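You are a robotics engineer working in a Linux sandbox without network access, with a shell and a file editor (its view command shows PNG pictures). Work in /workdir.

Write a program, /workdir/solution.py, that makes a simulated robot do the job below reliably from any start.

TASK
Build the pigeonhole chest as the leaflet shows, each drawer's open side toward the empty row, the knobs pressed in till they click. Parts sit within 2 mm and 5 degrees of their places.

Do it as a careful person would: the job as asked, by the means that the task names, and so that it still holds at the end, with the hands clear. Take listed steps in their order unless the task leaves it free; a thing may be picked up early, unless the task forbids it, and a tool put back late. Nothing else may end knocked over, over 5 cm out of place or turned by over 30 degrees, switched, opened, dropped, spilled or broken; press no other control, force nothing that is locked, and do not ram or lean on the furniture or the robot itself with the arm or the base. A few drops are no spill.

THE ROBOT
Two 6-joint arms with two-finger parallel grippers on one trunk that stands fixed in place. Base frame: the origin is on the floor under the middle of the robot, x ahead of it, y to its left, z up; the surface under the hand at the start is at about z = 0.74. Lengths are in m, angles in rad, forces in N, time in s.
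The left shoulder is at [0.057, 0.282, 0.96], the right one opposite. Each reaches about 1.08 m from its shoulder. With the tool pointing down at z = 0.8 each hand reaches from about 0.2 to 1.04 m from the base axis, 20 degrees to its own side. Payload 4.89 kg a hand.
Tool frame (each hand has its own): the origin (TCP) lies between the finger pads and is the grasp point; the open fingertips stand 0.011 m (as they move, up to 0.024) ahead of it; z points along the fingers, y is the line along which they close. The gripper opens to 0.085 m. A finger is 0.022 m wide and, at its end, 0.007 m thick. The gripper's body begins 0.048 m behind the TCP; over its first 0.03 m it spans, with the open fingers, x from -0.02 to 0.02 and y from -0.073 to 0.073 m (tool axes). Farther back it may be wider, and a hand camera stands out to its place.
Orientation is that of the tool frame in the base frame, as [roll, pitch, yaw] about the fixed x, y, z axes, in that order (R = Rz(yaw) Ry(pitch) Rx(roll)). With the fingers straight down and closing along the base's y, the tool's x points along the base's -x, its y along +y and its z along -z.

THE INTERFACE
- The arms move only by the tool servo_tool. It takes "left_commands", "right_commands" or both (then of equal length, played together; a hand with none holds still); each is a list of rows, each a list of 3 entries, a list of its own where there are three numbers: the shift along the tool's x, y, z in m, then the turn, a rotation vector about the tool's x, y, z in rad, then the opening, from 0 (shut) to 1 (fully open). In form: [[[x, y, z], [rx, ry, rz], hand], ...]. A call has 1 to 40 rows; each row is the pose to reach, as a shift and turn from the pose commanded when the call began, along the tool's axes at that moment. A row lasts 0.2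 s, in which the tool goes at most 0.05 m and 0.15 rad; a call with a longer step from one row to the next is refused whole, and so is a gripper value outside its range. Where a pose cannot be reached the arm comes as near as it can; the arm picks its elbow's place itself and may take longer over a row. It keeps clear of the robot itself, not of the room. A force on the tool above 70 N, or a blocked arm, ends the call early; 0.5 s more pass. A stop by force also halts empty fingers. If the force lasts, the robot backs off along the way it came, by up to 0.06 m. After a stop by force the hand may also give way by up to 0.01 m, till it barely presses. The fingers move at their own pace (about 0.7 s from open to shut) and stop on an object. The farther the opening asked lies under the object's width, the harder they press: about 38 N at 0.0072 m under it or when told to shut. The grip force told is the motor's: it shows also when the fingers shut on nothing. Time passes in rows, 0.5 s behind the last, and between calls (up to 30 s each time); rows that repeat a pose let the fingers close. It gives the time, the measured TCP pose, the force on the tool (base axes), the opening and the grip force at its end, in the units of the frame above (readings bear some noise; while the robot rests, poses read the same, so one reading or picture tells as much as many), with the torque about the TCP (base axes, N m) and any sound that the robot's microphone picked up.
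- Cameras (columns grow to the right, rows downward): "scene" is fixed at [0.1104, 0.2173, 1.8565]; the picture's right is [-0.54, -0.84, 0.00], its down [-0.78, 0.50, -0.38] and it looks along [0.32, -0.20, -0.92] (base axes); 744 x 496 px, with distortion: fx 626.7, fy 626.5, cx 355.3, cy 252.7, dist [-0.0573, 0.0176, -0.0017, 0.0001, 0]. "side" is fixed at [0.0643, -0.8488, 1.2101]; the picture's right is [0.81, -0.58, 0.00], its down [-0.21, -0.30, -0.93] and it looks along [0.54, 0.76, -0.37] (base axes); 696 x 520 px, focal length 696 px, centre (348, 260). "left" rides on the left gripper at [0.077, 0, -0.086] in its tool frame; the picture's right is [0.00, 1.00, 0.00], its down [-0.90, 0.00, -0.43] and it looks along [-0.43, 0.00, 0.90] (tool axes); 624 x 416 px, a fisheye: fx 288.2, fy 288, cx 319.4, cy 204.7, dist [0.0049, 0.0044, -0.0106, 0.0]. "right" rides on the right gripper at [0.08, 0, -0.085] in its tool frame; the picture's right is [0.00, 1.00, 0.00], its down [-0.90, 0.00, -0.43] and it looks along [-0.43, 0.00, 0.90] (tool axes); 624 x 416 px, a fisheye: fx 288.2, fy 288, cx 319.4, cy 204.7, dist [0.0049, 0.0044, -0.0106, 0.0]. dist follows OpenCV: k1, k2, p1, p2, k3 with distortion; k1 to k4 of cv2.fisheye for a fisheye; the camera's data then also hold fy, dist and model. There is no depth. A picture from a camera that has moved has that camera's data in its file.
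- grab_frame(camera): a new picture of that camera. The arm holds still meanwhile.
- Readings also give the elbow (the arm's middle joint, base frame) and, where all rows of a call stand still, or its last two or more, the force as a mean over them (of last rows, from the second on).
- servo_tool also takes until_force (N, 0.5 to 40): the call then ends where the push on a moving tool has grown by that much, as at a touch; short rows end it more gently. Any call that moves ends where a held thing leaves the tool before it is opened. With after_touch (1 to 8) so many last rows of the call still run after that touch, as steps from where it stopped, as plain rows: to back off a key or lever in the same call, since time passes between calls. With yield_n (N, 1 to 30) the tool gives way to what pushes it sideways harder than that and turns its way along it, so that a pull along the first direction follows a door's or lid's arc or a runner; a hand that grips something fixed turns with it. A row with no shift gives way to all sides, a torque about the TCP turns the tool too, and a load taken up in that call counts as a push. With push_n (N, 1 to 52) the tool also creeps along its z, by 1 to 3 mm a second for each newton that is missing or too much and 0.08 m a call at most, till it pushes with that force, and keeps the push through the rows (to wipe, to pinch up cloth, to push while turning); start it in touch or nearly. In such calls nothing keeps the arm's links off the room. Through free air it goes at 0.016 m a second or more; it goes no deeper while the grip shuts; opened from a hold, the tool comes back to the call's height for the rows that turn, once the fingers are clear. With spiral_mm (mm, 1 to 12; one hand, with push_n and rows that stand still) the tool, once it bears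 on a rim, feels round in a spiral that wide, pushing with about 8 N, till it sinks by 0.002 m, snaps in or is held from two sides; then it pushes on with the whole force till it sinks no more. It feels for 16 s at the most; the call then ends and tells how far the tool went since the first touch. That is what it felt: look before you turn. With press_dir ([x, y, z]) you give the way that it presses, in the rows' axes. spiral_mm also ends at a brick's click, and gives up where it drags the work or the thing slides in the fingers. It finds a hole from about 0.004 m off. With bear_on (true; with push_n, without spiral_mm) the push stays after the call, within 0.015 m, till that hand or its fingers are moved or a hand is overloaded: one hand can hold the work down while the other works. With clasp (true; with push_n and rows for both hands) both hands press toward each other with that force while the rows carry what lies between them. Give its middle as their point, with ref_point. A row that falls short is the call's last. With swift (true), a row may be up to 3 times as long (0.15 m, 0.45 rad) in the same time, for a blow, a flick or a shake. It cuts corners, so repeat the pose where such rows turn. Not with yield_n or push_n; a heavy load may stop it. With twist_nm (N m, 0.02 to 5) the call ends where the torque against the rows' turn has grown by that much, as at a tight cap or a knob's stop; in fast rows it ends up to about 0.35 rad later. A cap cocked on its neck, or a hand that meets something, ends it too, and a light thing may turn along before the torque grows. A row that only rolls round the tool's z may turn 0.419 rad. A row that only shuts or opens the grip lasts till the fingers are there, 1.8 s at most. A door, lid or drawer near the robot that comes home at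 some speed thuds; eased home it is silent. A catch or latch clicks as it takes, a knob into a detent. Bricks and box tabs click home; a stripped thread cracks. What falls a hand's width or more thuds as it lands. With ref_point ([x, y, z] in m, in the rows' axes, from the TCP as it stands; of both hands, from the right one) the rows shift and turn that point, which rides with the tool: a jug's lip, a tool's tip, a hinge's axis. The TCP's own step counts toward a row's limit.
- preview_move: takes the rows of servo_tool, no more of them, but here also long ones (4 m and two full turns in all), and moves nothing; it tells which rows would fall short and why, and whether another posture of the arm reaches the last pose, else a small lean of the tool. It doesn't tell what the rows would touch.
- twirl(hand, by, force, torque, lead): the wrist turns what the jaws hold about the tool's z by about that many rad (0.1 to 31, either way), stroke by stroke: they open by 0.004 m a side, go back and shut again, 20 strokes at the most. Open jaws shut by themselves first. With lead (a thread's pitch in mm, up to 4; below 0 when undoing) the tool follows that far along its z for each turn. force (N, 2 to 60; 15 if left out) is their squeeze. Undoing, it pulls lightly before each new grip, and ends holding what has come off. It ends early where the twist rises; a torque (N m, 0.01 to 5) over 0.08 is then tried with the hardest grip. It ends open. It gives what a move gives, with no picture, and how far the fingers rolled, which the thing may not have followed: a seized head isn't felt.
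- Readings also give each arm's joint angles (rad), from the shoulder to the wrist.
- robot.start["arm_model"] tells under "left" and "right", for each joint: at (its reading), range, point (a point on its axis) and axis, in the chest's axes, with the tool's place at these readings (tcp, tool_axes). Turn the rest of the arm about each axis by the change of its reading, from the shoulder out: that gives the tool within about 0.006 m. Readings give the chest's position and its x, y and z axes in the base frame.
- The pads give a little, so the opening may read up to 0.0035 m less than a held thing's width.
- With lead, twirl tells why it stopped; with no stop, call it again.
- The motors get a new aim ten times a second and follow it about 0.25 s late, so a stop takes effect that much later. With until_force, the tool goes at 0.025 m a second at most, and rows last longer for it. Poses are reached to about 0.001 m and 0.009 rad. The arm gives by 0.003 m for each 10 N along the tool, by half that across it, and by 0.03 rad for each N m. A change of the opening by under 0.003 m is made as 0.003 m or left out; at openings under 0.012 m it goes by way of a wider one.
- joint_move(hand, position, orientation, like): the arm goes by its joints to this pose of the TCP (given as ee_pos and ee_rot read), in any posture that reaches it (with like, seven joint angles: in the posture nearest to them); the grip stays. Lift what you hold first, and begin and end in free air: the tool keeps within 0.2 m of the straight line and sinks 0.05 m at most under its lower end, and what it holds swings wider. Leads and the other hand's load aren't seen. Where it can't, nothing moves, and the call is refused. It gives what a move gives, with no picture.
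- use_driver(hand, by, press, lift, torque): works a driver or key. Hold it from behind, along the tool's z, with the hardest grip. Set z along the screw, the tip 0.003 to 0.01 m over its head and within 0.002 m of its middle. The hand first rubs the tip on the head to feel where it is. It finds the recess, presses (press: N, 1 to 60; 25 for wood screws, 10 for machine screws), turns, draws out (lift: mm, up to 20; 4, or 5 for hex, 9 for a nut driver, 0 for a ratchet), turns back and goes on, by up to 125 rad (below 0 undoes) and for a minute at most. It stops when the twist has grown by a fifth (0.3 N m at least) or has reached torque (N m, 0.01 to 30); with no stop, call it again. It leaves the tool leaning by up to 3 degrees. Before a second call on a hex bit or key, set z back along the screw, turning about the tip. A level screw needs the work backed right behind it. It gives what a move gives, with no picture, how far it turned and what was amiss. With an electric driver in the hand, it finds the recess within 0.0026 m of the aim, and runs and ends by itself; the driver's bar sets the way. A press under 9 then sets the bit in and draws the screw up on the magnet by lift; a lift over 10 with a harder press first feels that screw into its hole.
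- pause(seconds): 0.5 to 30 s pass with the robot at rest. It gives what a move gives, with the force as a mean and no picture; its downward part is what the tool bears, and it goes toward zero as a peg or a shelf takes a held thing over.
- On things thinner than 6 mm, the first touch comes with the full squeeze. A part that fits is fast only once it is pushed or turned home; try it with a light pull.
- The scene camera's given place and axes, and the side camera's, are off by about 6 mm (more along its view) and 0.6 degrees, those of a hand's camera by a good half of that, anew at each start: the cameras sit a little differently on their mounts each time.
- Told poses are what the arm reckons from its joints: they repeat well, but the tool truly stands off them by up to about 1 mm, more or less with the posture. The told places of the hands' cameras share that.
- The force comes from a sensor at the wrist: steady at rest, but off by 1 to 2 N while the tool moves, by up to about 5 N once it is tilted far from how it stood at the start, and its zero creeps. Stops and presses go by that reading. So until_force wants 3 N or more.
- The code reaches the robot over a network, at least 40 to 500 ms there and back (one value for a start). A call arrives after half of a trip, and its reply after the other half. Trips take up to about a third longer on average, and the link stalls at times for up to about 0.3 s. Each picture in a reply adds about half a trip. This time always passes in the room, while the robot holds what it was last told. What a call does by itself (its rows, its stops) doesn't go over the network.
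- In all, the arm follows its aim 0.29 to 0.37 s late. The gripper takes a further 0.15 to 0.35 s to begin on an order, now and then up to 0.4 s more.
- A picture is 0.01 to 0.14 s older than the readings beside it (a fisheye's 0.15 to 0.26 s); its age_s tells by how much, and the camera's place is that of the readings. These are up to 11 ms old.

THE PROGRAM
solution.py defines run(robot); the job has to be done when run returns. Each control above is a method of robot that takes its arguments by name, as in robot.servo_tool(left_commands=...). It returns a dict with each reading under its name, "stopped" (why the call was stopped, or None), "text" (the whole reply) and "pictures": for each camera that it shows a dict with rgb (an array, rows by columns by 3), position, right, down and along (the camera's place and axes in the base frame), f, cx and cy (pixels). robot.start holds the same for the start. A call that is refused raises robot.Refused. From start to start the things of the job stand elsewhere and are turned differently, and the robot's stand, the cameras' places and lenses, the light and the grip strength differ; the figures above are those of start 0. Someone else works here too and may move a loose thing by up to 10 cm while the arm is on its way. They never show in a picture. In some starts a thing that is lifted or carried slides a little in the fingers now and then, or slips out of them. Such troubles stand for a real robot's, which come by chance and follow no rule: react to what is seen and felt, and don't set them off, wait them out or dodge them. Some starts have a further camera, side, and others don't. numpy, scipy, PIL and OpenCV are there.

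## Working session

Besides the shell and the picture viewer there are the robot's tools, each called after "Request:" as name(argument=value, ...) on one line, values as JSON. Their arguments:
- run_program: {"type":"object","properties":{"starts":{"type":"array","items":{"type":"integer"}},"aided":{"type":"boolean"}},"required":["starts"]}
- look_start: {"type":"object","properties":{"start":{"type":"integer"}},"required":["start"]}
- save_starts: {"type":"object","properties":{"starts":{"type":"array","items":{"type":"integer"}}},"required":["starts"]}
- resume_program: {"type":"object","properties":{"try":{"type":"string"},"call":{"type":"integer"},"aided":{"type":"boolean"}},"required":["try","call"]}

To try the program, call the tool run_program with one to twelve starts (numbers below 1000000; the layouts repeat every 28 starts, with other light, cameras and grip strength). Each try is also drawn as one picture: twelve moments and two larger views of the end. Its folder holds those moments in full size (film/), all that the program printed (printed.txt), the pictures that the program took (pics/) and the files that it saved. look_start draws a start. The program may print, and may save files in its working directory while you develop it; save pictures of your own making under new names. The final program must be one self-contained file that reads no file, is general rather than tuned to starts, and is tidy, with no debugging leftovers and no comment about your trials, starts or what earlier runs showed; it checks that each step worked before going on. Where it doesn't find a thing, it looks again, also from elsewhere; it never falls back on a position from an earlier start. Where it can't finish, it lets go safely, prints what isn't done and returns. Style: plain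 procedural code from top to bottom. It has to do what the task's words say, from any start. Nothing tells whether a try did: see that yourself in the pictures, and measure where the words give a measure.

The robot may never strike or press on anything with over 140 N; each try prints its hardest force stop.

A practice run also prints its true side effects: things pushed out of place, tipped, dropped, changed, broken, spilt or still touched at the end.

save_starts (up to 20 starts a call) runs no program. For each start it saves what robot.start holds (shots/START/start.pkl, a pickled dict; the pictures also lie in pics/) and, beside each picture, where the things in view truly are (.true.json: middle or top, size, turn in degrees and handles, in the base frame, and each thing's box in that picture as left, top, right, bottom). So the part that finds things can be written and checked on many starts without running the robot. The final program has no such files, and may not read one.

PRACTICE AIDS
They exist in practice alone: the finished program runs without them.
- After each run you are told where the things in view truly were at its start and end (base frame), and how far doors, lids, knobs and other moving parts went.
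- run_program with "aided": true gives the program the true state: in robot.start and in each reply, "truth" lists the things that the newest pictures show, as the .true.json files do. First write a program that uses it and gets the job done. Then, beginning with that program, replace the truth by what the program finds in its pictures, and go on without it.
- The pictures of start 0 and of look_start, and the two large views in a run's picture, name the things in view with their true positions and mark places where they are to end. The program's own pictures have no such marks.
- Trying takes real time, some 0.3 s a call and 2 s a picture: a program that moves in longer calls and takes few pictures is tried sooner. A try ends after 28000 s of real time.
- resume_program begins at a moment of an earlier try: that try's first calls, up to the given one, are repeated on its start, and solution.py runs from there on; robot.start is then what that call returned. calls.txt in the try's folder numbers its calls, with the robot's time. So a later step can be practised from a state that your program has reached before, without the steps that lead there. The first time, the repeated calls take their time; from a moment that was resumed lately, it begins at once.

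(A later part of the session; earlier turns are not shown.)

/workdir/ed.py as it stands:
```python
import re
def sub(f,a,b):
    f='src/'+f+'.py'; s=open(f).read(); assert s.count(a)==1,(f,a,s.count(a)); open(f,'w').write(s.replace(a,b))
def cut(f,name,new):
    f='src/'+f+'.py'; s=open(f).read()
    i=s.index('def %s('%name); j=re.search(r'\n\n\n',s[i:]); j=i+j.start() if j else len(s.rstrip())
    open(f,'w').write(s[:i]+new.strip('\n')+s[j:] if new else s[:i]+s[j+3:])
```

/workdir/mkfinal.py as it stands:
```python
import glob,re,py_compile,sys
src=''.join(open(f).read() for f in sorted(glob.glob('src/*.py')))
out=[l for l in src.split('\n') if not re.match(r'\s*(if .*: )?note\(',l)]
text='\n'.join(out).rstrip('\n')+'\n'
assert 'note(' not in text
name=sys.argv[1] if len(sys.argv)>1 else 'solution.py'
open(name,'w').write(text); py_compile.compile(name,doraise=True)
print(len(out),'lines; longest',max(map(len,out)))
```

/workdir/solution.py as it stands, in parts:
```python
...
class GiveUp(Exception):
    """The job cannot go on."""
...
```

```bash
cd /workdir && cat src/f_work.py
```

```text
# ---------------------------------------------------------------- planning

WIDTH = {"shelf": 0.006, "upright": 0.006, "strip": 0.018, "drawer": 0.055, "knob": 0.02}
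LIFT = {"shelf": 0.085, "upright": 0.085, "strip": 0.03, "drawer": 0.085, "knob": 0.03}


def grip_at(tips, yaw, lean, width, wider=0.012, cost=0.0):
    """A way to hold a part: the tool's pose in the part's level frame, and the openings shut and before."""
    return {"tool": tool(tips, yaw, lean) @ pose((0, 0, -fingertip(width))), "width": width,
            "opening": width + wider, "cost": cost}


def fitting_grips(kind):
    """The grips with which a part can be put into the chest."""
    if kind == "knob":
        return [grip_at((0.0075, 0, -0.0003), np.pi, -0.87, 0.02)]
    if kind == "strip":
        return [grip_at((x, 0, 0.0022), yaw, 0, 0.018, cost=abs(x) * 12)
                for x in np.arange(-4, 5) * 0.023 for yaw in (0, np.pi)]
    height, yaws, wider = (0.038, (-np.pi / 2, np.pi / 2), 0.012) if kind == "drawer" else (0.034, (0, np.pi), 0.016)
    return [grip_at((0, 0, height), yaw, lean, WIDTH[kind], wider, abs(lean) * 3)
            for lean in (0, 0.15, -0.15, 0.3, -0.3) for yaw in yaws]


def moving_grips(one):
    """The grips with which a drawer or a knob can be taken out of a tight spot."""
    if one["kind"] == "drawer":
        return [grip_at((0, 0, height), yaw, lean, width, 0.008, abs(lean))
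                for yaw, (height, width) in zip(QUARTERS, [(0.054, 0.049), (0.04, 0.055)] * 2)
                for lean in (0, 0.25, -0.25)]
    if one["kind"] in TIPPED:
        length, width, height = SHAPES[one["kind"]]["boxes"][0, 1]
        return tipping_grips(one["kind"]) + [grip_at((0, 0, height - 0.025), yaw, 0, 2 * half, 0.008, 2)
                                             for yaw, half in zip(QUARTERS, [width, length] * 2)]
    walls = [yaw_of(T) - yaw_of(one["pose"]) for T in (state["case"], state["fixed"][-1]["pose"])]
    yaws = np.r_[np.arange(12) * np.pi / 6, np.add.outer(walls, QUARTERS).ravel()]
    grips = []
    for yaw, lean, aside in product(yaws, (0, 0.3, -0.3), np.arange(-3, 4) * 0.0025):
        ends = np.outer((-1, 1), KNOB_PROFILE[:, 1]) * abs(np.cos(yaw)) - KNOB_PROFILE[:, 0] * np.sin(yaw)
        middle = (aside + 0.002 * np.cos(yaw), (ends.max() + ends.min()) / 2, 0)
        cost = min(2.5 * abs(np.sin(2 * yaw)), 1) + 0.3 * abs(np.sin(yaw)) + abs(lean) + 40 * abs(aside)
        tips = carry(flat(0, 0, 0.011 * abs(lean) - 0.007, yaw), middle)
        grips.append(grip_at(tips, yaw, lean, np.ptp(ends), 0.009, cost))
    return grips


def tipping_grips(kind):
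    """The slanting grips with which a fallen drawer is given a quarter turn toward upright."""
    length, width, height = SHAPES[kind]["boxes"][0, 1]
    tipped = pose((height / 2, 0, length), (0, -np.pi / 2, 0))
    after = flat(0, 0, 0, np.pi / 2 * (kind == "drawer on its back")) @ tipped
    grips = [grip_at((length - 0.021, 0, height - 0.021), yaw, -lean * np.cos(yaw), 2 * width, 0.01, abs(lean - 0.8))
             for yaw in (0, np.pi) for lean in (0.8, 0.6, 1.0)]
    return [dict(grip, put=after @ grip["tool"], becomes=TIPPED[kind]) for grip in grips]


def beside(one):
    """What a gripper has to keep clear of when it takes a part."""
    return chest() + around(one)


def ease(hand, T, grip, lift, things):
    """How well a hand can work at a pose: up to about 2, less where it has failed, far below 0 if it cannot."""
    failures = sum(h == hand and np.abs(twist(inv(F) @ T) / (0.01, 0.01, 0.01, 0.2, 0.2, 0.2)).max() < 1
                   for h, F in state["failed"])
    if failures > 1 or not (reachable(hand, T) and reachable(hand, raised(T, lift))):
        return -9.0
    free = min(room(T, grip[width], things) for width in ("width", "opening"))
    if free < 0.002 or apart(hand, raised(T, lift), PARKED[other_hand(hand)]) < 0.05:
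        return -9.0
    spare = slack(hand, raised(T, lift))
    comfort = min(spare / 0.05, 1) + 0.3 * min(spare, 0.3) - 0.05 * wrist_turn(hand, T) ** 2
    return min(free / 0.01, 1) + comfort - failures / 2


def ways_to_take(one, grips, things):
    """The hands and grips that can take a part from among some things, each with its ease, the best first."""
    T = level_frame(one["pose"])
    ways = [(ease(hand, T @ grip["tool"], grip, LIFT[name(one)], things) - grip["cost"], hand, grip)
            for hand in HANDS for grip in grips]
    return sorted([way for way in ways if way[0] > -5], key=lambda way: -way[0])


def choose(one, things):
    """The best hand, grip and slot for bringing a part into the chest, with their ease, or None."""
    kind, plans = one["kind"], []
    if kind not in NUMBER:
        return None
    slots = next(slots for needed, slots in state["to do"] if needed == kind)
    if kind == "drawer" and not one.get("faced"):
        slots = half_turns(slots[0])
    for here, hand, grip in ways_to_take(one, fitting_grips(kind), things):
        for slot in slots:
            T = raised(state["case"] @ slot @ grip["tool"], 0.005)
            there = ease(hand, T, grip, LIFT[kind], state["fixed"] + (chest() if kind == "knob" else []))
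            if kind == "knob":
                there += np.cos(yaw_of(T) + (0.9 if hand == "left" else -0.9)) - 1
            plans += [(here + there, hand, grip, slot)] * int(there > -5)
    return max(plans, key=lambda plan: plan[0], default=None)


def free_spots(one):
    """Places on the table with room round them, the roomy and near ones first."""
    points = np.array([(x, y, TABLE) for x in np.arange(0.3, 0.9, 0.03) for y in np.arange(-0.6, 0.61, 0.03)])
    free = np.minimum(distance_to(beside(one), points), inside_table(points) + 0.03)
    merit = np.minimum(free, 0.11) - 0.05 * np.linalg.norm(points - one["pose"][:3, 3], axis=1)
    return [points[k] for k in np.argsort(-merit) if free[k] > 0.065]


# ---------------------------------------------------------------- taking and moving parts

def steer(hand, view, goal, **options):
    """Moves to a pose, allowing for how far the picture says the hand stands off its aim."""
    return move(hand, state["aim"][hand] @ inv(view["tool"]) @ goal, **options)


def check_hold(hand):
    if reading(hand, "grip_width") < state["load"]["width"] - min(0.008, state["load"]["width"] / 2):
        state["load"] = None
        raise Mishap("the part slipped out of the fingers")


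def fail(hand, T, reason):
    """Notes that a hand could not work at a pose, and gives up the step."""
    state["failed"].append((hand, T))
    raise Mishap(reason)


def hover(hand, one, grip):
    """Brings the fingers to 0.02 m over a grip, by a close look at the part."""
    state["grip"][hand] = grip["opening"]
    T = level_frame(one["pose"]) @ grip["tool"]
    if travel(hand, raised(T, 0.05)):
        fail(hand, T, "the arm did not get there")
    view = look(hand)
    seen = judge(view, one, beside(one), 0.006)
    note("hover", one["kind"], seen["quality"], seen["merit"], seen["showing"], twist(inv(one["pose"]) @ seen["pose"]))
    for shape in [shape for shape in shapes_of("knob") if name(one) == "knob" and shape != one["kind"]]:
        for rival in search([view], shape, beside(one), one["pose"][:3, 3], 0.02, 3, support(one))[:1]:
            if rival["merit"] > max(seen["merit"], 0.5):
                one.update(rival)
                raise Rethink()
    if seen["merit"] < 0.35 and seen["quality"] < (0.5 if one["kind"] == "knob" else 0.35):
        forget(one)
        fail(hand, T, "the part is not where it was")
    turned = abs(wrap(yaw_of(seen["pose"]) - yaw_of(one["pose"])))
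    one.update(seen, faced=one.get("faced", False) and turned < 0.5)
    T = level_frame(one["pose"]) @ grip["tool"]
    if turned > 0.5 or room(T, grip["opening"], beside(one)) < 0.0015 - 0.001 * one.get("doubts", 0):
        one["doubts"] = one.get("doubts", 0) + 1
        raise Rethink()
    if steer(hand, view, raised(T, 0.02), step=0.005, until_force=5):
        fail(hand, T, "something is in the way")


def grasp(hand, one, grip):
    """Takes a part and lifts it a little."""
    hover(hand, one, grip)
    T = raised(state["aim"][hand], -0.02)
    if move(hand, T, step=0.003, until_force=4, rest=2):
        fail(hand, T, "something is in the way")
    width = set_grip(hand, 0.0)
    note("closed", width, float(reading(hand, "gripper_force")), reading(hand, "wrist_force"))
    if not min(grip["width"], WIDTH[name(one)]) - 0.003 < width < grip["width"] + 0.003:
        let_go(hand, width + 0.008)
        fail(hand, T, "the fingers did not close on the part")
    forget(one)
    held = inv(level_frame(one["pose"]) @ grip["tool"]) @ one["pose"]
    state["load"] = {"hand": hand, "part": one, "grip": grip, "width": width, "taken": held, "held": held}
    move(hand, raised(state["aim"][hand], 0.03), step=0.008)
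    check_hold(hand)


def let_go(hand, opening):
    set_grip(hand, opening)
    state["load"] = None
    move(hand, raised(state["aim"][hand], 0.04), step=0.01)


def carry_to(T, height):
    """Takes the held part to so high over a pose of the tool."""
    hand = state["load"]["hand"]
    stopped = travel(hand, raised(T, height))
    check_hold(hand)
    if stopped:
        fail(hand, T, "the arm did not get there")


def set_down(T):
    """Puts the held part on the table, which it should meet when the tool is at T."""
    hand, grip = state["load"]["hand"], state["load"]["grip"]
    carry_to(T, 0.035)
    move(hand, raised(T, -0.012), step=0.002, until_force=3)
    let_go(hand, grip["opening"] + 0.004)


def prospect(one, kind, T):
    """How well the work could go on with a part if it lay at T, as that kind: up to about 4."""
    moved, things = dict(thing(kind, T), faced=one.get("faced")), beside(one)
    if kind in TIPPED:
        return 2 * max(ease(hand, T @ grip["tool"], grip, 0.03, things)
                       for hand in HANDS for grip in tipping_grips(kind))
    plan = choose(moved, things)
    return plan[0] if plan else -9.0


def relocate(one):
    """Moves a drawer or a knob to a free spot, turned so that it can be fitted from there."""
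    for _, hand, grip in ways_to_take(one, moving_grips(one), beside(one))[:6]:
        put, kind = grip.get("put", grip["tool"]), grip.get("becomes", one["kind"])
        for spot in free_spots(one)[:120:3]:
            poses = [flat(*spot + UP * (one["pose"][2, 3] - support(one)), k * np.pi / 6) for k in range(12)]
            options = [(prospect(one, kind, T), T) for T in poses if ease(hand, T @ put, grip, 0.03, beside(one)) > 1]
            merit, T = max(options, key=lambda option: option[0], default=(0, None))
            if merit > 2.8:
                note("relocate", one["kind"], hand, twist(one["pose"]), twist(grip["tool"]), twist(T))
                grasp(hand, one, grip)
                set_down(T @ put)
                take_stock([look_at(hand, spot, 0.2)], [name(one)])
                return True
    return False


def drag(strip):
    """Slides a strip under the fingertips to where it can be gripped."""
    rim, near = SHAPES["strip"]["mark"][::5, :3], beside(strip)
    presses = [grip_at((x, y, 0.01 + 0.01 * abs(lean)), yaw, lean, 0.05, 0, 10 * abs(x) + 150 * abs(y) + 5 * abs(lean))
               for x, y, lean, yaw in product((0, 0.05, -0.05), (0, 0.005, -0.005), (0, 0.22, -0.22), QUARTERS[1::2])]
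    ways = ways_to_take(strip, presses, near)
    for distance, (_, hand, press) in product((0.025, 0.04, 0.06, 0.085, 0.11, 0.14), ways[:4]):
        options = []
        for a, yaw in product(np.arange(16) * np.pi / 8, (0, 2 * distance, -2 * distance)):
            way = [strip["pose"] @ flat(t * distance * np.cos(a), t * distance * np.sin(a), 0, t * yaw)
                   for t in np.linspace(0.01 / distance, 1, 6)]
            points = np.vstack([carry(T, rim) for T in way])
            if distance_to(near, points).min() > 0.003 and inside_table(points).min() > -0.01:
                merit = prospect(strip, "strip", way[-1])
                feasible = (ease(hand, T @ press["tool"], press, 0.03, near) > -5 for T in way)
                if merit > 3.6 - 10 * distance and all(feasible):
                    options.append((merit - abs(yaw) - 5 * abs(press["tool"][1, 2] * np.sin(a)), way[-1]))
        if options:
            goal = max(options, key=lambda option: option[0])[1]
            note("drag", hand, twist(press["tool"]), twist(inv(strip["pose"]) @ goal))
            hover(hand, strip, press)
            move(hand, raised(state["aim"][hand], -0.028), step=0.002, until_force=4)
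            T = state["aim"][hand]
            move(hand, goal @ inv(strip["pose"]) @ T, step=0.004, push_n=6, press_dir=(-UP @ T[:3, :3]).tolist())
            move(hand, raised(state["aim"][hand], 0.04), step=0.01)
            forget(strip)
            take_stock([look_at(hand, goal[:3, 3], 0.22)], ["strip"])
            if any(gap(one["pose"], strip["pose"]) < 0.008 for one in of_kind("strip")):
                fail(hand, T, "the strip did not slide")
            return True
    return False


def push_over(one):
    """Lays flat a strip that stands on its edge or a knob that stands on its head, with the shut fingers."""
    if name(one) == "strip":
        places = [flat(x, 0, 0.0135, yaw) for x in (0, 0.04, -0.04) for yaw in QUARTERS[1::2]]
    else:
        places = [flat(0, 0, 0.0225, k * np.pi / 6) for k in range(12)]
    pushes = [grip_at(carry(T, (0.022, 0, 0)), yaw_of(T), 0, 0, 0, 20 * abs(T[0, 3])) for T in places]
    for _, hand, push in ways_to_take(one, pushes, beside(one)):
        T = level_frame(one["pose"]) @ push["tool"]
        stroke = pose(0.028 * T[:3, 0] + 0.005 * UP)
        fallen = thing(one["kind"], stroke @ one["pose"])
        if room(stroke @ T, 0, beside(one)) > 0.002 and overlap(fallen, beside(one)) < -0.005:
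            note("push over", one["kind"], hand, twist(one["pose"]), twist(push["tool"]))
            hover(hand, one, push)
            if move(hand, raised(state["aim"][hand], -0.02), step=0.003, until_force=4):
                fail(hand, T, "something is in the way")
            move(hand, stroke @ state["aim"][hand], step=0.002, until_force=5, rest=2)
            move(hand, raised(state["aim"][hand], 0.04), step=0.01)
            forget(one)
            look_again(name(one), fallen["pose"][:3, 3], 0)
            return True
    return False


def make_room(parts):
    """Lays or moves one of the parts so that it can be taken for fitting, or else a neighbour out of its way."""
    for one in sorted(parts, key=lambda one: -one.get("merit", 1)):
        remedy = push_over if one["kind"] in STANDING else drag if one["kind"] == "strip" else relocate
        if one["kind"] not in BOARDS and remedy(one):
            return True
    neighbours = [(distance_to(parts, one["pose"][None, :3, 3])[0], one)
                  for one in of_kind("drawer") + of_kind("knob") if one["kind"] not in STANDING]
    return any(relocate(one) for away, one in sorted(neighbours, key=lambda n: n[0]) if 0 < away < 0.1)
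```

```bash
cd /workdir && cat src/g_fit.py
```

```text
# ---------------------------------------------------------------- watching a held part

def watch(hand, place, kind):
    """Posts the free hand beside the working one, where its camera sees a place from the side."""
    watcher = other_hand(hand)
    side = 1 if watcher == "left" else -1
    working = np.vstack([arm_balls(hand, raised(state["aim"][hand], dz)) for dz in (0, -0.04)])
    state["grip"][watcher] = 0.0
    for back, swing in product((0, 0.04, 0.09, 0.15), (0, 0.3, -0.3)):
        bearing, away, height = (1.25 + swing, 0.2 + back, 0.12) if kind == "knob" else (0.9 + swing, 0.26 + back, 0.19)
        ahead = np.array([np.cos(bearing), -side * np.sin(bearing), 0])
        tilt = pose(vector=(np.arctan2(away, height) - 0.5) * np.cross(ahead, UP))
        T = tilt @ tool((0, 0, 0), -side * (bearing + 1.05))
        T[:3, 3] = place - away * ahead + height * UP - T[:3, :3] @ state["mount"][watcher][:3, 3]
        if min(apart(watcher, S, working) for S in route(watcher, T)) > 0.022 and room(T, 0, state["fixed"]) > 0.02:
            if back or swing: note("WATCH", back, swing)
            return fly(watcher, T)
    note("WATCH none")


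def in_hand(views, kind, held):
    """A held part's pose in the tool frame as the pictures show it, and how sure that is."""
    T = views[0]["tool"]
    pivot = pose(held[:3, 3] if kind == "knob" else (0, 0, fingertip(WIDTH[kind]) - 0.008))

    def slid(x):
        return pivot @ pose(x[:3], x[3:6]) @ inv(pivot) @ held

    def posed(x, view):
        return inv(eye(view)) @ T @ np.diag([1, 1 + x[6], 1, 1]) @ slid(x)

    def sights(x):
        pairs = [(view, outline(view, [thing(kind, T @ slid(x))], chest())) for view in views]
        return [(view, edges) for view, edges in pairs if len(edges) > 12]

    spread = np.array([0.01, 0.001, 0.01, 0.003, 0.1, 0.01, 1e-4 / WIDTH[kind]])
    searches = [(0, 0, 0.002, 0.03), (0, 0, 0.012, 0.16), (0.022, 0, 0.012, 0.16), (0, 0, 0.025, 0.4)]
    searches += [(sunk, swung, 0.012, 0.16) for sunk in (0, 0.02) for swung in (-0.3, 0.3)]
    if kind == "knob":
        spread[3:6] = (0.03, 0.2, 0.03)
        searches = [(0, 0, 0.002, 0.09)] + [(0, 0.45 * k, 0.008, 0.25) for k in (0, 1, -1, 2, -2, 3, -3)]
    best = (held, 0.0)
    for sunk, swung, shift, swing in searches:
        x = np.array([0, 0, sunk, 0, swung, 0, 0])
        if best[1] < 0.52 and sights(x):
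            x = sweep(sights(x), posed, x, np.array([shift, 0, shift, 0, swing, 0, 0]))
            x, quality = polish(sights(x), posed, x, spread) if sights(x) else (x, 0.0)
            if quality > best[1] + 0.04:
                note("  in hand", quality, x, [len(e) for _, e in sights(x)])
                best = (slid(x), quality)
    return best


def sight(hand, kind):
    """Pictures by both hands: the working hand's view, the case in it (or None) and how surely the held part shows."""
    check_hold(hand)
    views, load = [look(hand), look(other_hand(hand))], state["load"]
    case, from_side = (see_case(view, [thing(kind, views[0]["tool"] @ load["held"])]) for view in views)
    if case is None and from_side is None:
        return views[0], None, 0.0
    if case is None or from_side is None:
        case = from_side = from_side if case is None else case
    views[1]["told"] = case @ inv(from_side) @ views[1]["told"]
    state["case"] = levelled(case)
    load["held"], quality = in_hand(views, kind, load["held"])
    return views[0], case, quality


# ---------------------------------------------------------------- fitting parts into the chest

ENTRY = {"shelf": 0.07, "upright": 0.07, "strip": 0.009, "drawer": 0.07, "knob": 0.007}
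LET_GO = {"shelf": 0.0, "upright": 0.0, "strip": 0.0, "drawer": 0.034, "knob": 0.001}
HALF_LENGTH = {"shelf": 0.092, "upright": 0.083, "strip": 0.075, "drawer": 0.03, "knob": 0.0}


def offset(hand, goal, part, kind):
    """How a part stands off a goal, in level axes that turn with the hand: shift of its leading end, and turn."""
    axes = turn((0, 0, yaw_of(state["aim"][hand])))
    lead = (0.022 if kind == "knob" else 0, 0, 0)
    return np.r_[(carry(part, lead) - carry(goal, lead)) @ axes, twist(part @ inv(goal))[3:] @ axes]


def bring(hand, kind, slot):
    """Takes the held part over its slot, high enough even if it has slid in the fingers."""
    above = state["case"] @ raised(slot, ENTRY[kind])
    carry_to(above @ inv(state["load"]["held"]), 0.02 if kind in ("strip", "knob") else 0.035)
    watch(hand, above[:3, 3], kind)


def line_up(hand, kind, slot):
    """Brings the held part just over its slot. Returns its height over the slot."""
    above, load = raised(slot, ENTRY[kind] + 0.003), state["load"]
    for attempt in range(7):
        view, case, quality = sight(hand, kind)
        if case is None:
            find_case(other_hand(hand))
            bring(hand, kind, slot)
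            continue
        if kind == "knob" and (quality < 0.3 or not -0.6 < twist(load["held"] @ inv(load["taken"]))[4] < 0.3):
            raise Mishap("the knob has turned in the fingers")
        off = offset(hand, case @ above, view["tool"] @ load["held"], kind)
        note("off", off)
        worst = max(abs(off[0]), abs(off[1]) + abs(off[5]) * HALF_LENGTH[kind], abs(off[2]) / 3)
        straight = np.abs(off[3:5]).max() < (0.05 if kind == "knob" else 0.012)
        if worst < 0.0005 + 0.0002 * attempt and straight and quality > 0.3:
            return ENTRY[kind] + 0.003 + off[2]
        steer(hand, view, raised(case @ above, 0.01 * (quality < 0.3)) @ inv(load["held"]), step=0.01, rest=2)
    raise Mishap("the part could not be lined up")


def jiggle(hand, kind, drop, size):
    """Lowers a held part slowly while its ends feel about for their way in."""
    T, poses = state["aim"][hand], []
    middle = flat(*(T @ state["load"]["held"])[:3, 3], yaw_of(T))
    for k in range(1, 39):
        a, b, c = size * min(k / 3, (38 - k) / 5, 1) * np.sin(2 * np.pi * k / np.array([8, 11, 13]))
        if kind in ("drawer", "knob"):
            x, y, yaw = a, b, c / 0.1 * (kind == "drawer")
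        else:
            x, y, yaw = 0.7 * c, (a + b) / 2, (a - b) / 2 / HALF_LENGTH[kind]
        poses.append(middle @ flat(x, y, -drop * k / 38, yaw) @ inv(middle) @ T)
    return play(hand, poses + [poses[-1]] * 2)


def lower(hand, by, force, step):
    """Goes down till it meets resistance. Returns how far it got."""
    start = state["aim"][hand]
    move(hand, raised(start, -by), step=step, until_force=force, rest=2)
    return start[2, 3] - measured(hand)[2, 3]


def put_in(hand, kind, slot):
    """Feeds the held part into its slot and lets go of it there."""
    bring(hand, kind, slot)
    for attempt in range(6):
        height = line_up(hand, kind, slot)
        move(hand, raised(state["aim"][hand], ENTRY[kind] + 0.0005 - height))
        jiggle(hand, kind, 0.0025 if kind == "knob" else 0.0035, 0.0012 + 0.0003 * attempt)
        lower(hand, 0.005, 4, 0.001)
        view, case, quality = sight(hand, kind)
        off = offset(hand, (state["case"] if case is None else case) @ slot, view["tool"] @ state["load"]["held"], kind)
        note("OFF", kind, off, quality)
        height = off[2]
        if kind == "knob":
            entered = height < 0.004 and np.linalg.norm(off[:2]) < 0.003 and np.abs(off[3:5]).max() < 0.25
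        else:
            entered = height < ENTRY[kind] - 0.005 and np.abs(off[3:5]).max() < 0.04
        for push in range(5 if entered and quality > 0.3 else 0):
            height -= lower(hand, height - LET_GO[kind] + 0.004 * (kind in BOARDS + ("strip",)), 5, 0.002)
            note("down", kind, 1000 * height, reading(hand, "wrist_force"))
            if height < LET_GO[kind] + 0.004:
                return let_go(hand, WIDTH[kind] + 0.008)
            jiggle(hand, kind, 0.001, 0.0012 + 0.0004 * push)
            height -= 0.001
        move(hand, raised(state["aim"][hand], ENTRY[kind] + 0.012 - height), step=0.004, rest=2)
    raise Mishap("the part would not go in")


TOP = {"shelf": 0.07, "upright": 0.07, "strip": 0.01, "drawer": 0.07, "knob": 0.007}


def press_home(hand, kind, slot):
    """Presses on a part with shut fingers, and feels that it sits at its height. A knob has to click too."""
    top = raised(state["case"] @ slot, TOP[kind])
    yaws = [heading(hand, top[:3, 3])] if kind == "knob" else yaw_of(top) + np.array([-1, 1]) * np.pi / 2
    T = min((tool(top[:3, 3], yaw) for yaw in yaws), key=lambda T: abs(wrist_turn(hand, T)))
    T = leaned_to_reach(hand, T @ pose((0, 0, -fingertip(0))))
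    state["grip"][hand] = 0.0
    park(other_hand(hand))
    move(hand, raised(T, 0.045), rest=2)
    for force in (25, 35, 48) if kind == "knob" else (0, 12, 20):
        lower(hand, state["aim"][hand][2, 3] - T[2, 3] + 0.008, 5, 0.002)
        if force:
            play(hand, [state["aim"][hand]] * 8, push_n=force)
            note("pushed", reading(hand, "wrist_force"), 1000 * (measured(hand)[2, 3] - T[2, 3]))
            move(hand, raised(T, 0.008), step=0.004)
            lower(hand, 0.016, 5, 0.002)
        height = measured(hand)[2, 3] - T[2, 3]
        note("PRESSED", kind, force, 1000 * height, state["heard"])
        move(hand, raised(T, 0.012), step=0.006)
        if height < -0.005:
            raise Mishap("the part is not in its place")
        if height < 0.0013 and (kind != "knob" or "snap" in state["heard"] or "click" in state["heard"]):
            return
    raise GiveUp("a " + kind + " does not sit right")


def free_hands():
    """Sets down on the table what a hand still holds: where it lay before, or else on a free spot."""
    if not state["load"]:
        return
    hand, one, grip = (state["load"][key] for key in ("hand", "part", "grip"))
    rests = [one["pose"]] * (one["kind"] not in BOARDS and support(one) == TABLE)
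    rests += [pose(spot - (*one["pose"][:2, 3], support(one))) @ one["pose"] for spot in free_spots(one)[:90:3]]
    for held, rest in product(("held", "taken"), rests):
        T = rest @ inv(state["load"][held])
        if ease(hand, T, grip, 0.035, beside(one)) > -5 and lowest(T, grip["opening"]) > TABLE - 0.005:
            try:
                return set_down(T)
            except Mishap:
                if not state["load"]:
                    return
    lower(hand, state["aim"][hand][2, 3] - TABLE, 4, 0.004)
    let_go(hand, grip["opening"])


def fit_part(kind):
    """Brings a part of a kind into its slot, looking again after whatever goes wrong."""
    mishaps = 0
    for _ in range(24):
        place = None
        try:
            on_chest = [one for one in of_kind(kind) if support(one) == TOPS["case"]]
            parts = on_chest if on_chest and mishaps < 6 else of_kind(kind)
            if not parts:
                raise Mishap("no such part is in sight")
            plans = [(choose(one, beside(one)), one) for one in parts]
            plans = [(plan, one) for plan, one in plans if plan]
            if not plans:
                place = parts[mishaps % len(parts)]["pose"][:3, 3]
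                if not make_room(parts):
                    raise Mishap("there is no room for the fingers")
                continue
            (_, hand, grip, slot), one = max(
                plans, key=lambda p: p[0][0] + 2 * min(p[1].get("merit", 1), 0.7) + 9 * p[1].get("faced", 0))
            place = one["pose"][:3, 3]
            if kind == "drawer" and not one.get("faced"):
                face_drawer(one)
                continue
            note("PLAN", kind, hand, twist(one["pose"]), twist(grip["tool"]))
            state["heard"] = ""
            grasp(hand, one, grip)
            put_in(hand, kind, slot)
            press_home(hand, kind, slot)
            state["built"].append((kind, slot))
            return
        except Rethink:
            note("RETHINK")
            continue
        except Mishap as mishap:
            note("MISHAP", mishap)
            print("Trouble with the %s: %s." % (kind, mishap))
            free_hands()
            if mishaps == 10:
                break
            look_again(kind, place, mishaps)
            mishaps += 1
    raise GiveUp("a " + kind + " could not be fitted")


def leaflet_steps():
    """The leaflet's steps: each part with its slot in the case's frame. The row at -y stays empty."""
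    cells = [(x, y) for y in (0.056, 0) for x in (-0.062, 0, 0.062)]
    order = [("shelf", half_turns(flat(0, y, 0.006))) for y in (0.028, -0.028)]
    order += [("upright", half_turns(flat(x, 0, 0.006, np.pi / 2))) for x in (0.031, -0.031)]
    order += [("strip", half_turns(flat(0, y, 0.076))) for y in (0.09, -0.09)]
    order += [("drawer", [flat(x, y, 0.006)]) for x, y in cells]
    order += [("knob", [flat(x, y, 0.091, k * np.pi / 8) @ pose(vector=(0, np.pi / 2, 0)) for k in range(16)])
              for x, y in sorted(cells, key=lambda cell: -carry(state["case"], (*cell, 0))[0])]
    return order


def build():
    survey()
    if np.sin(yaw_of(state["case"])) > 0:
        state["case"] = state["case"] @ flat(0, 0, 0, np.pi)
    state["to do"] = leaflet_steps()
    while state["to do"]:
        if len(state["to do"]) == NUMBER["knob"]:
            take_stock(overview("right") + overview("left"), ["knob"])
        fit_part(state["to do"][0][0])
        state["to do"].pop(0)


def run(robot):
    state.update(robot=robot, read=robot.start, built=[], fixed=[], loose=[], failed=[], load=None, heard="")
    state["aim"] = {hand: measured(hand) for hand in HANDS}
    state["grip"] = {hand: FULL_OPENING for hand in HANDS}
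    state["mount"] = {hand: inv(measured(hand)) @ camera_pose(robot.start["pictures"][hand]) for hand in HANDS}
    state["mount_error"] = {hand: np.eye(4) for hand in HANDS}
    try:
        build()
        note("DONE")
    except Exception as reason:
        note("GIVEUP", reason, _tb.format_exc()[-400:] * (not isinstance(reason, GiveUp)))
        left = ", ".join("%d x %s" % (still_wanted(kind), kind) for kind in NUMBER if still_wanted(kind))
        print("Not finished: %s. Still to fit: %s." % (reason, left))
        free_hands()
    travel("left", PARK["left"])
```

```bash
cd /workdir && cat > p2.py <<'EOF'
from ed import *
sub('g_fit','raise GiveUp("a " + kind + " does not sit right")','raise GiveUp("the " + kind + " does not sit right")')
sub('g_fit','raise GiveUp("a " + kind + " could not be fitted")','raise GiveUp("the next " + kind + " could not be fitted")')
EOF
python p2.py && rm -rf src_036 && cp -r src src_036 && python mkfinal.py && python -m pyflakes solution.py; grep -n '#' solution.py | grep -v '^[0-9]*:# ---' ; tail -25 solution.py; ls runs/035_start175 2>/dev/null | head; ls runs | tail -5
```

```text
1749 lines; longest 120
406:REDNESS = np.float32([1, -1.6, 0.6])    # of the logarithms of red, green and blue; wood has more than the table
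599:SEAT = {"shelf": 0.006, "upright": 0.006, "knob": 0.01}    # how high a part's origin lies over what it rests on
601:KNOB_RESTS = ((0.01, 0.0), (0.0107, 0.267))    # height and dip
1062:TRIED = {"drawer": 12, "knob": 25, "knob on its head": 10}    # how many sightings in a picture are looked into
def build():
    survey()
    if np.sin(yaw_of(state["case"])) > 0:
        state["case"] = state["case"] @ flat(0, 0, 0, np.pi)
    state["to do"] = leaflet_steps()
    while state["to do"]:
        if len(state["to do"]) == NUMBER["knob"]:
            take_stock(overview("right") + overview("left"), ["knob"])
        fit_part(state["to do"][0][0])
        state["to do"].pop(0)


def run(robot):
    state.update(robot=robot, read=robot.start, built=[], fixed=[], loose=[], failed=[], load=None, heard="")
    state["aim"] = {hand: measured(hand) for hand in HANDS}
    state["grip"] = {hand: FULL_OPENING for hand in HANDS}
    state["mount"] = {hand: inv(measured(hand)) @ camera_pose(robot.start["pictures"][hand]) for hand in HANDS}
    state["mount_error"] = {hand: np.eye(4) for hand in HANDS}
    try:
        build()
    except Exception as reason:
        left = ", ".join("%d x %s" % (still_wanted(kind), kind) for kind in NUMBER if still_wanted(kind))
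        print("Not finished: %s. Still to fit: %s." % (reason, left))
        free_hands()
    travel("left", PARK["left"])
calls.txt
film
film.png
log.txt
pics
printed.txt
solution.py
views.pkl
035_start171
035_start172
035_start173
035_start174
035_start175
python3.13: No module named pyflakes
```

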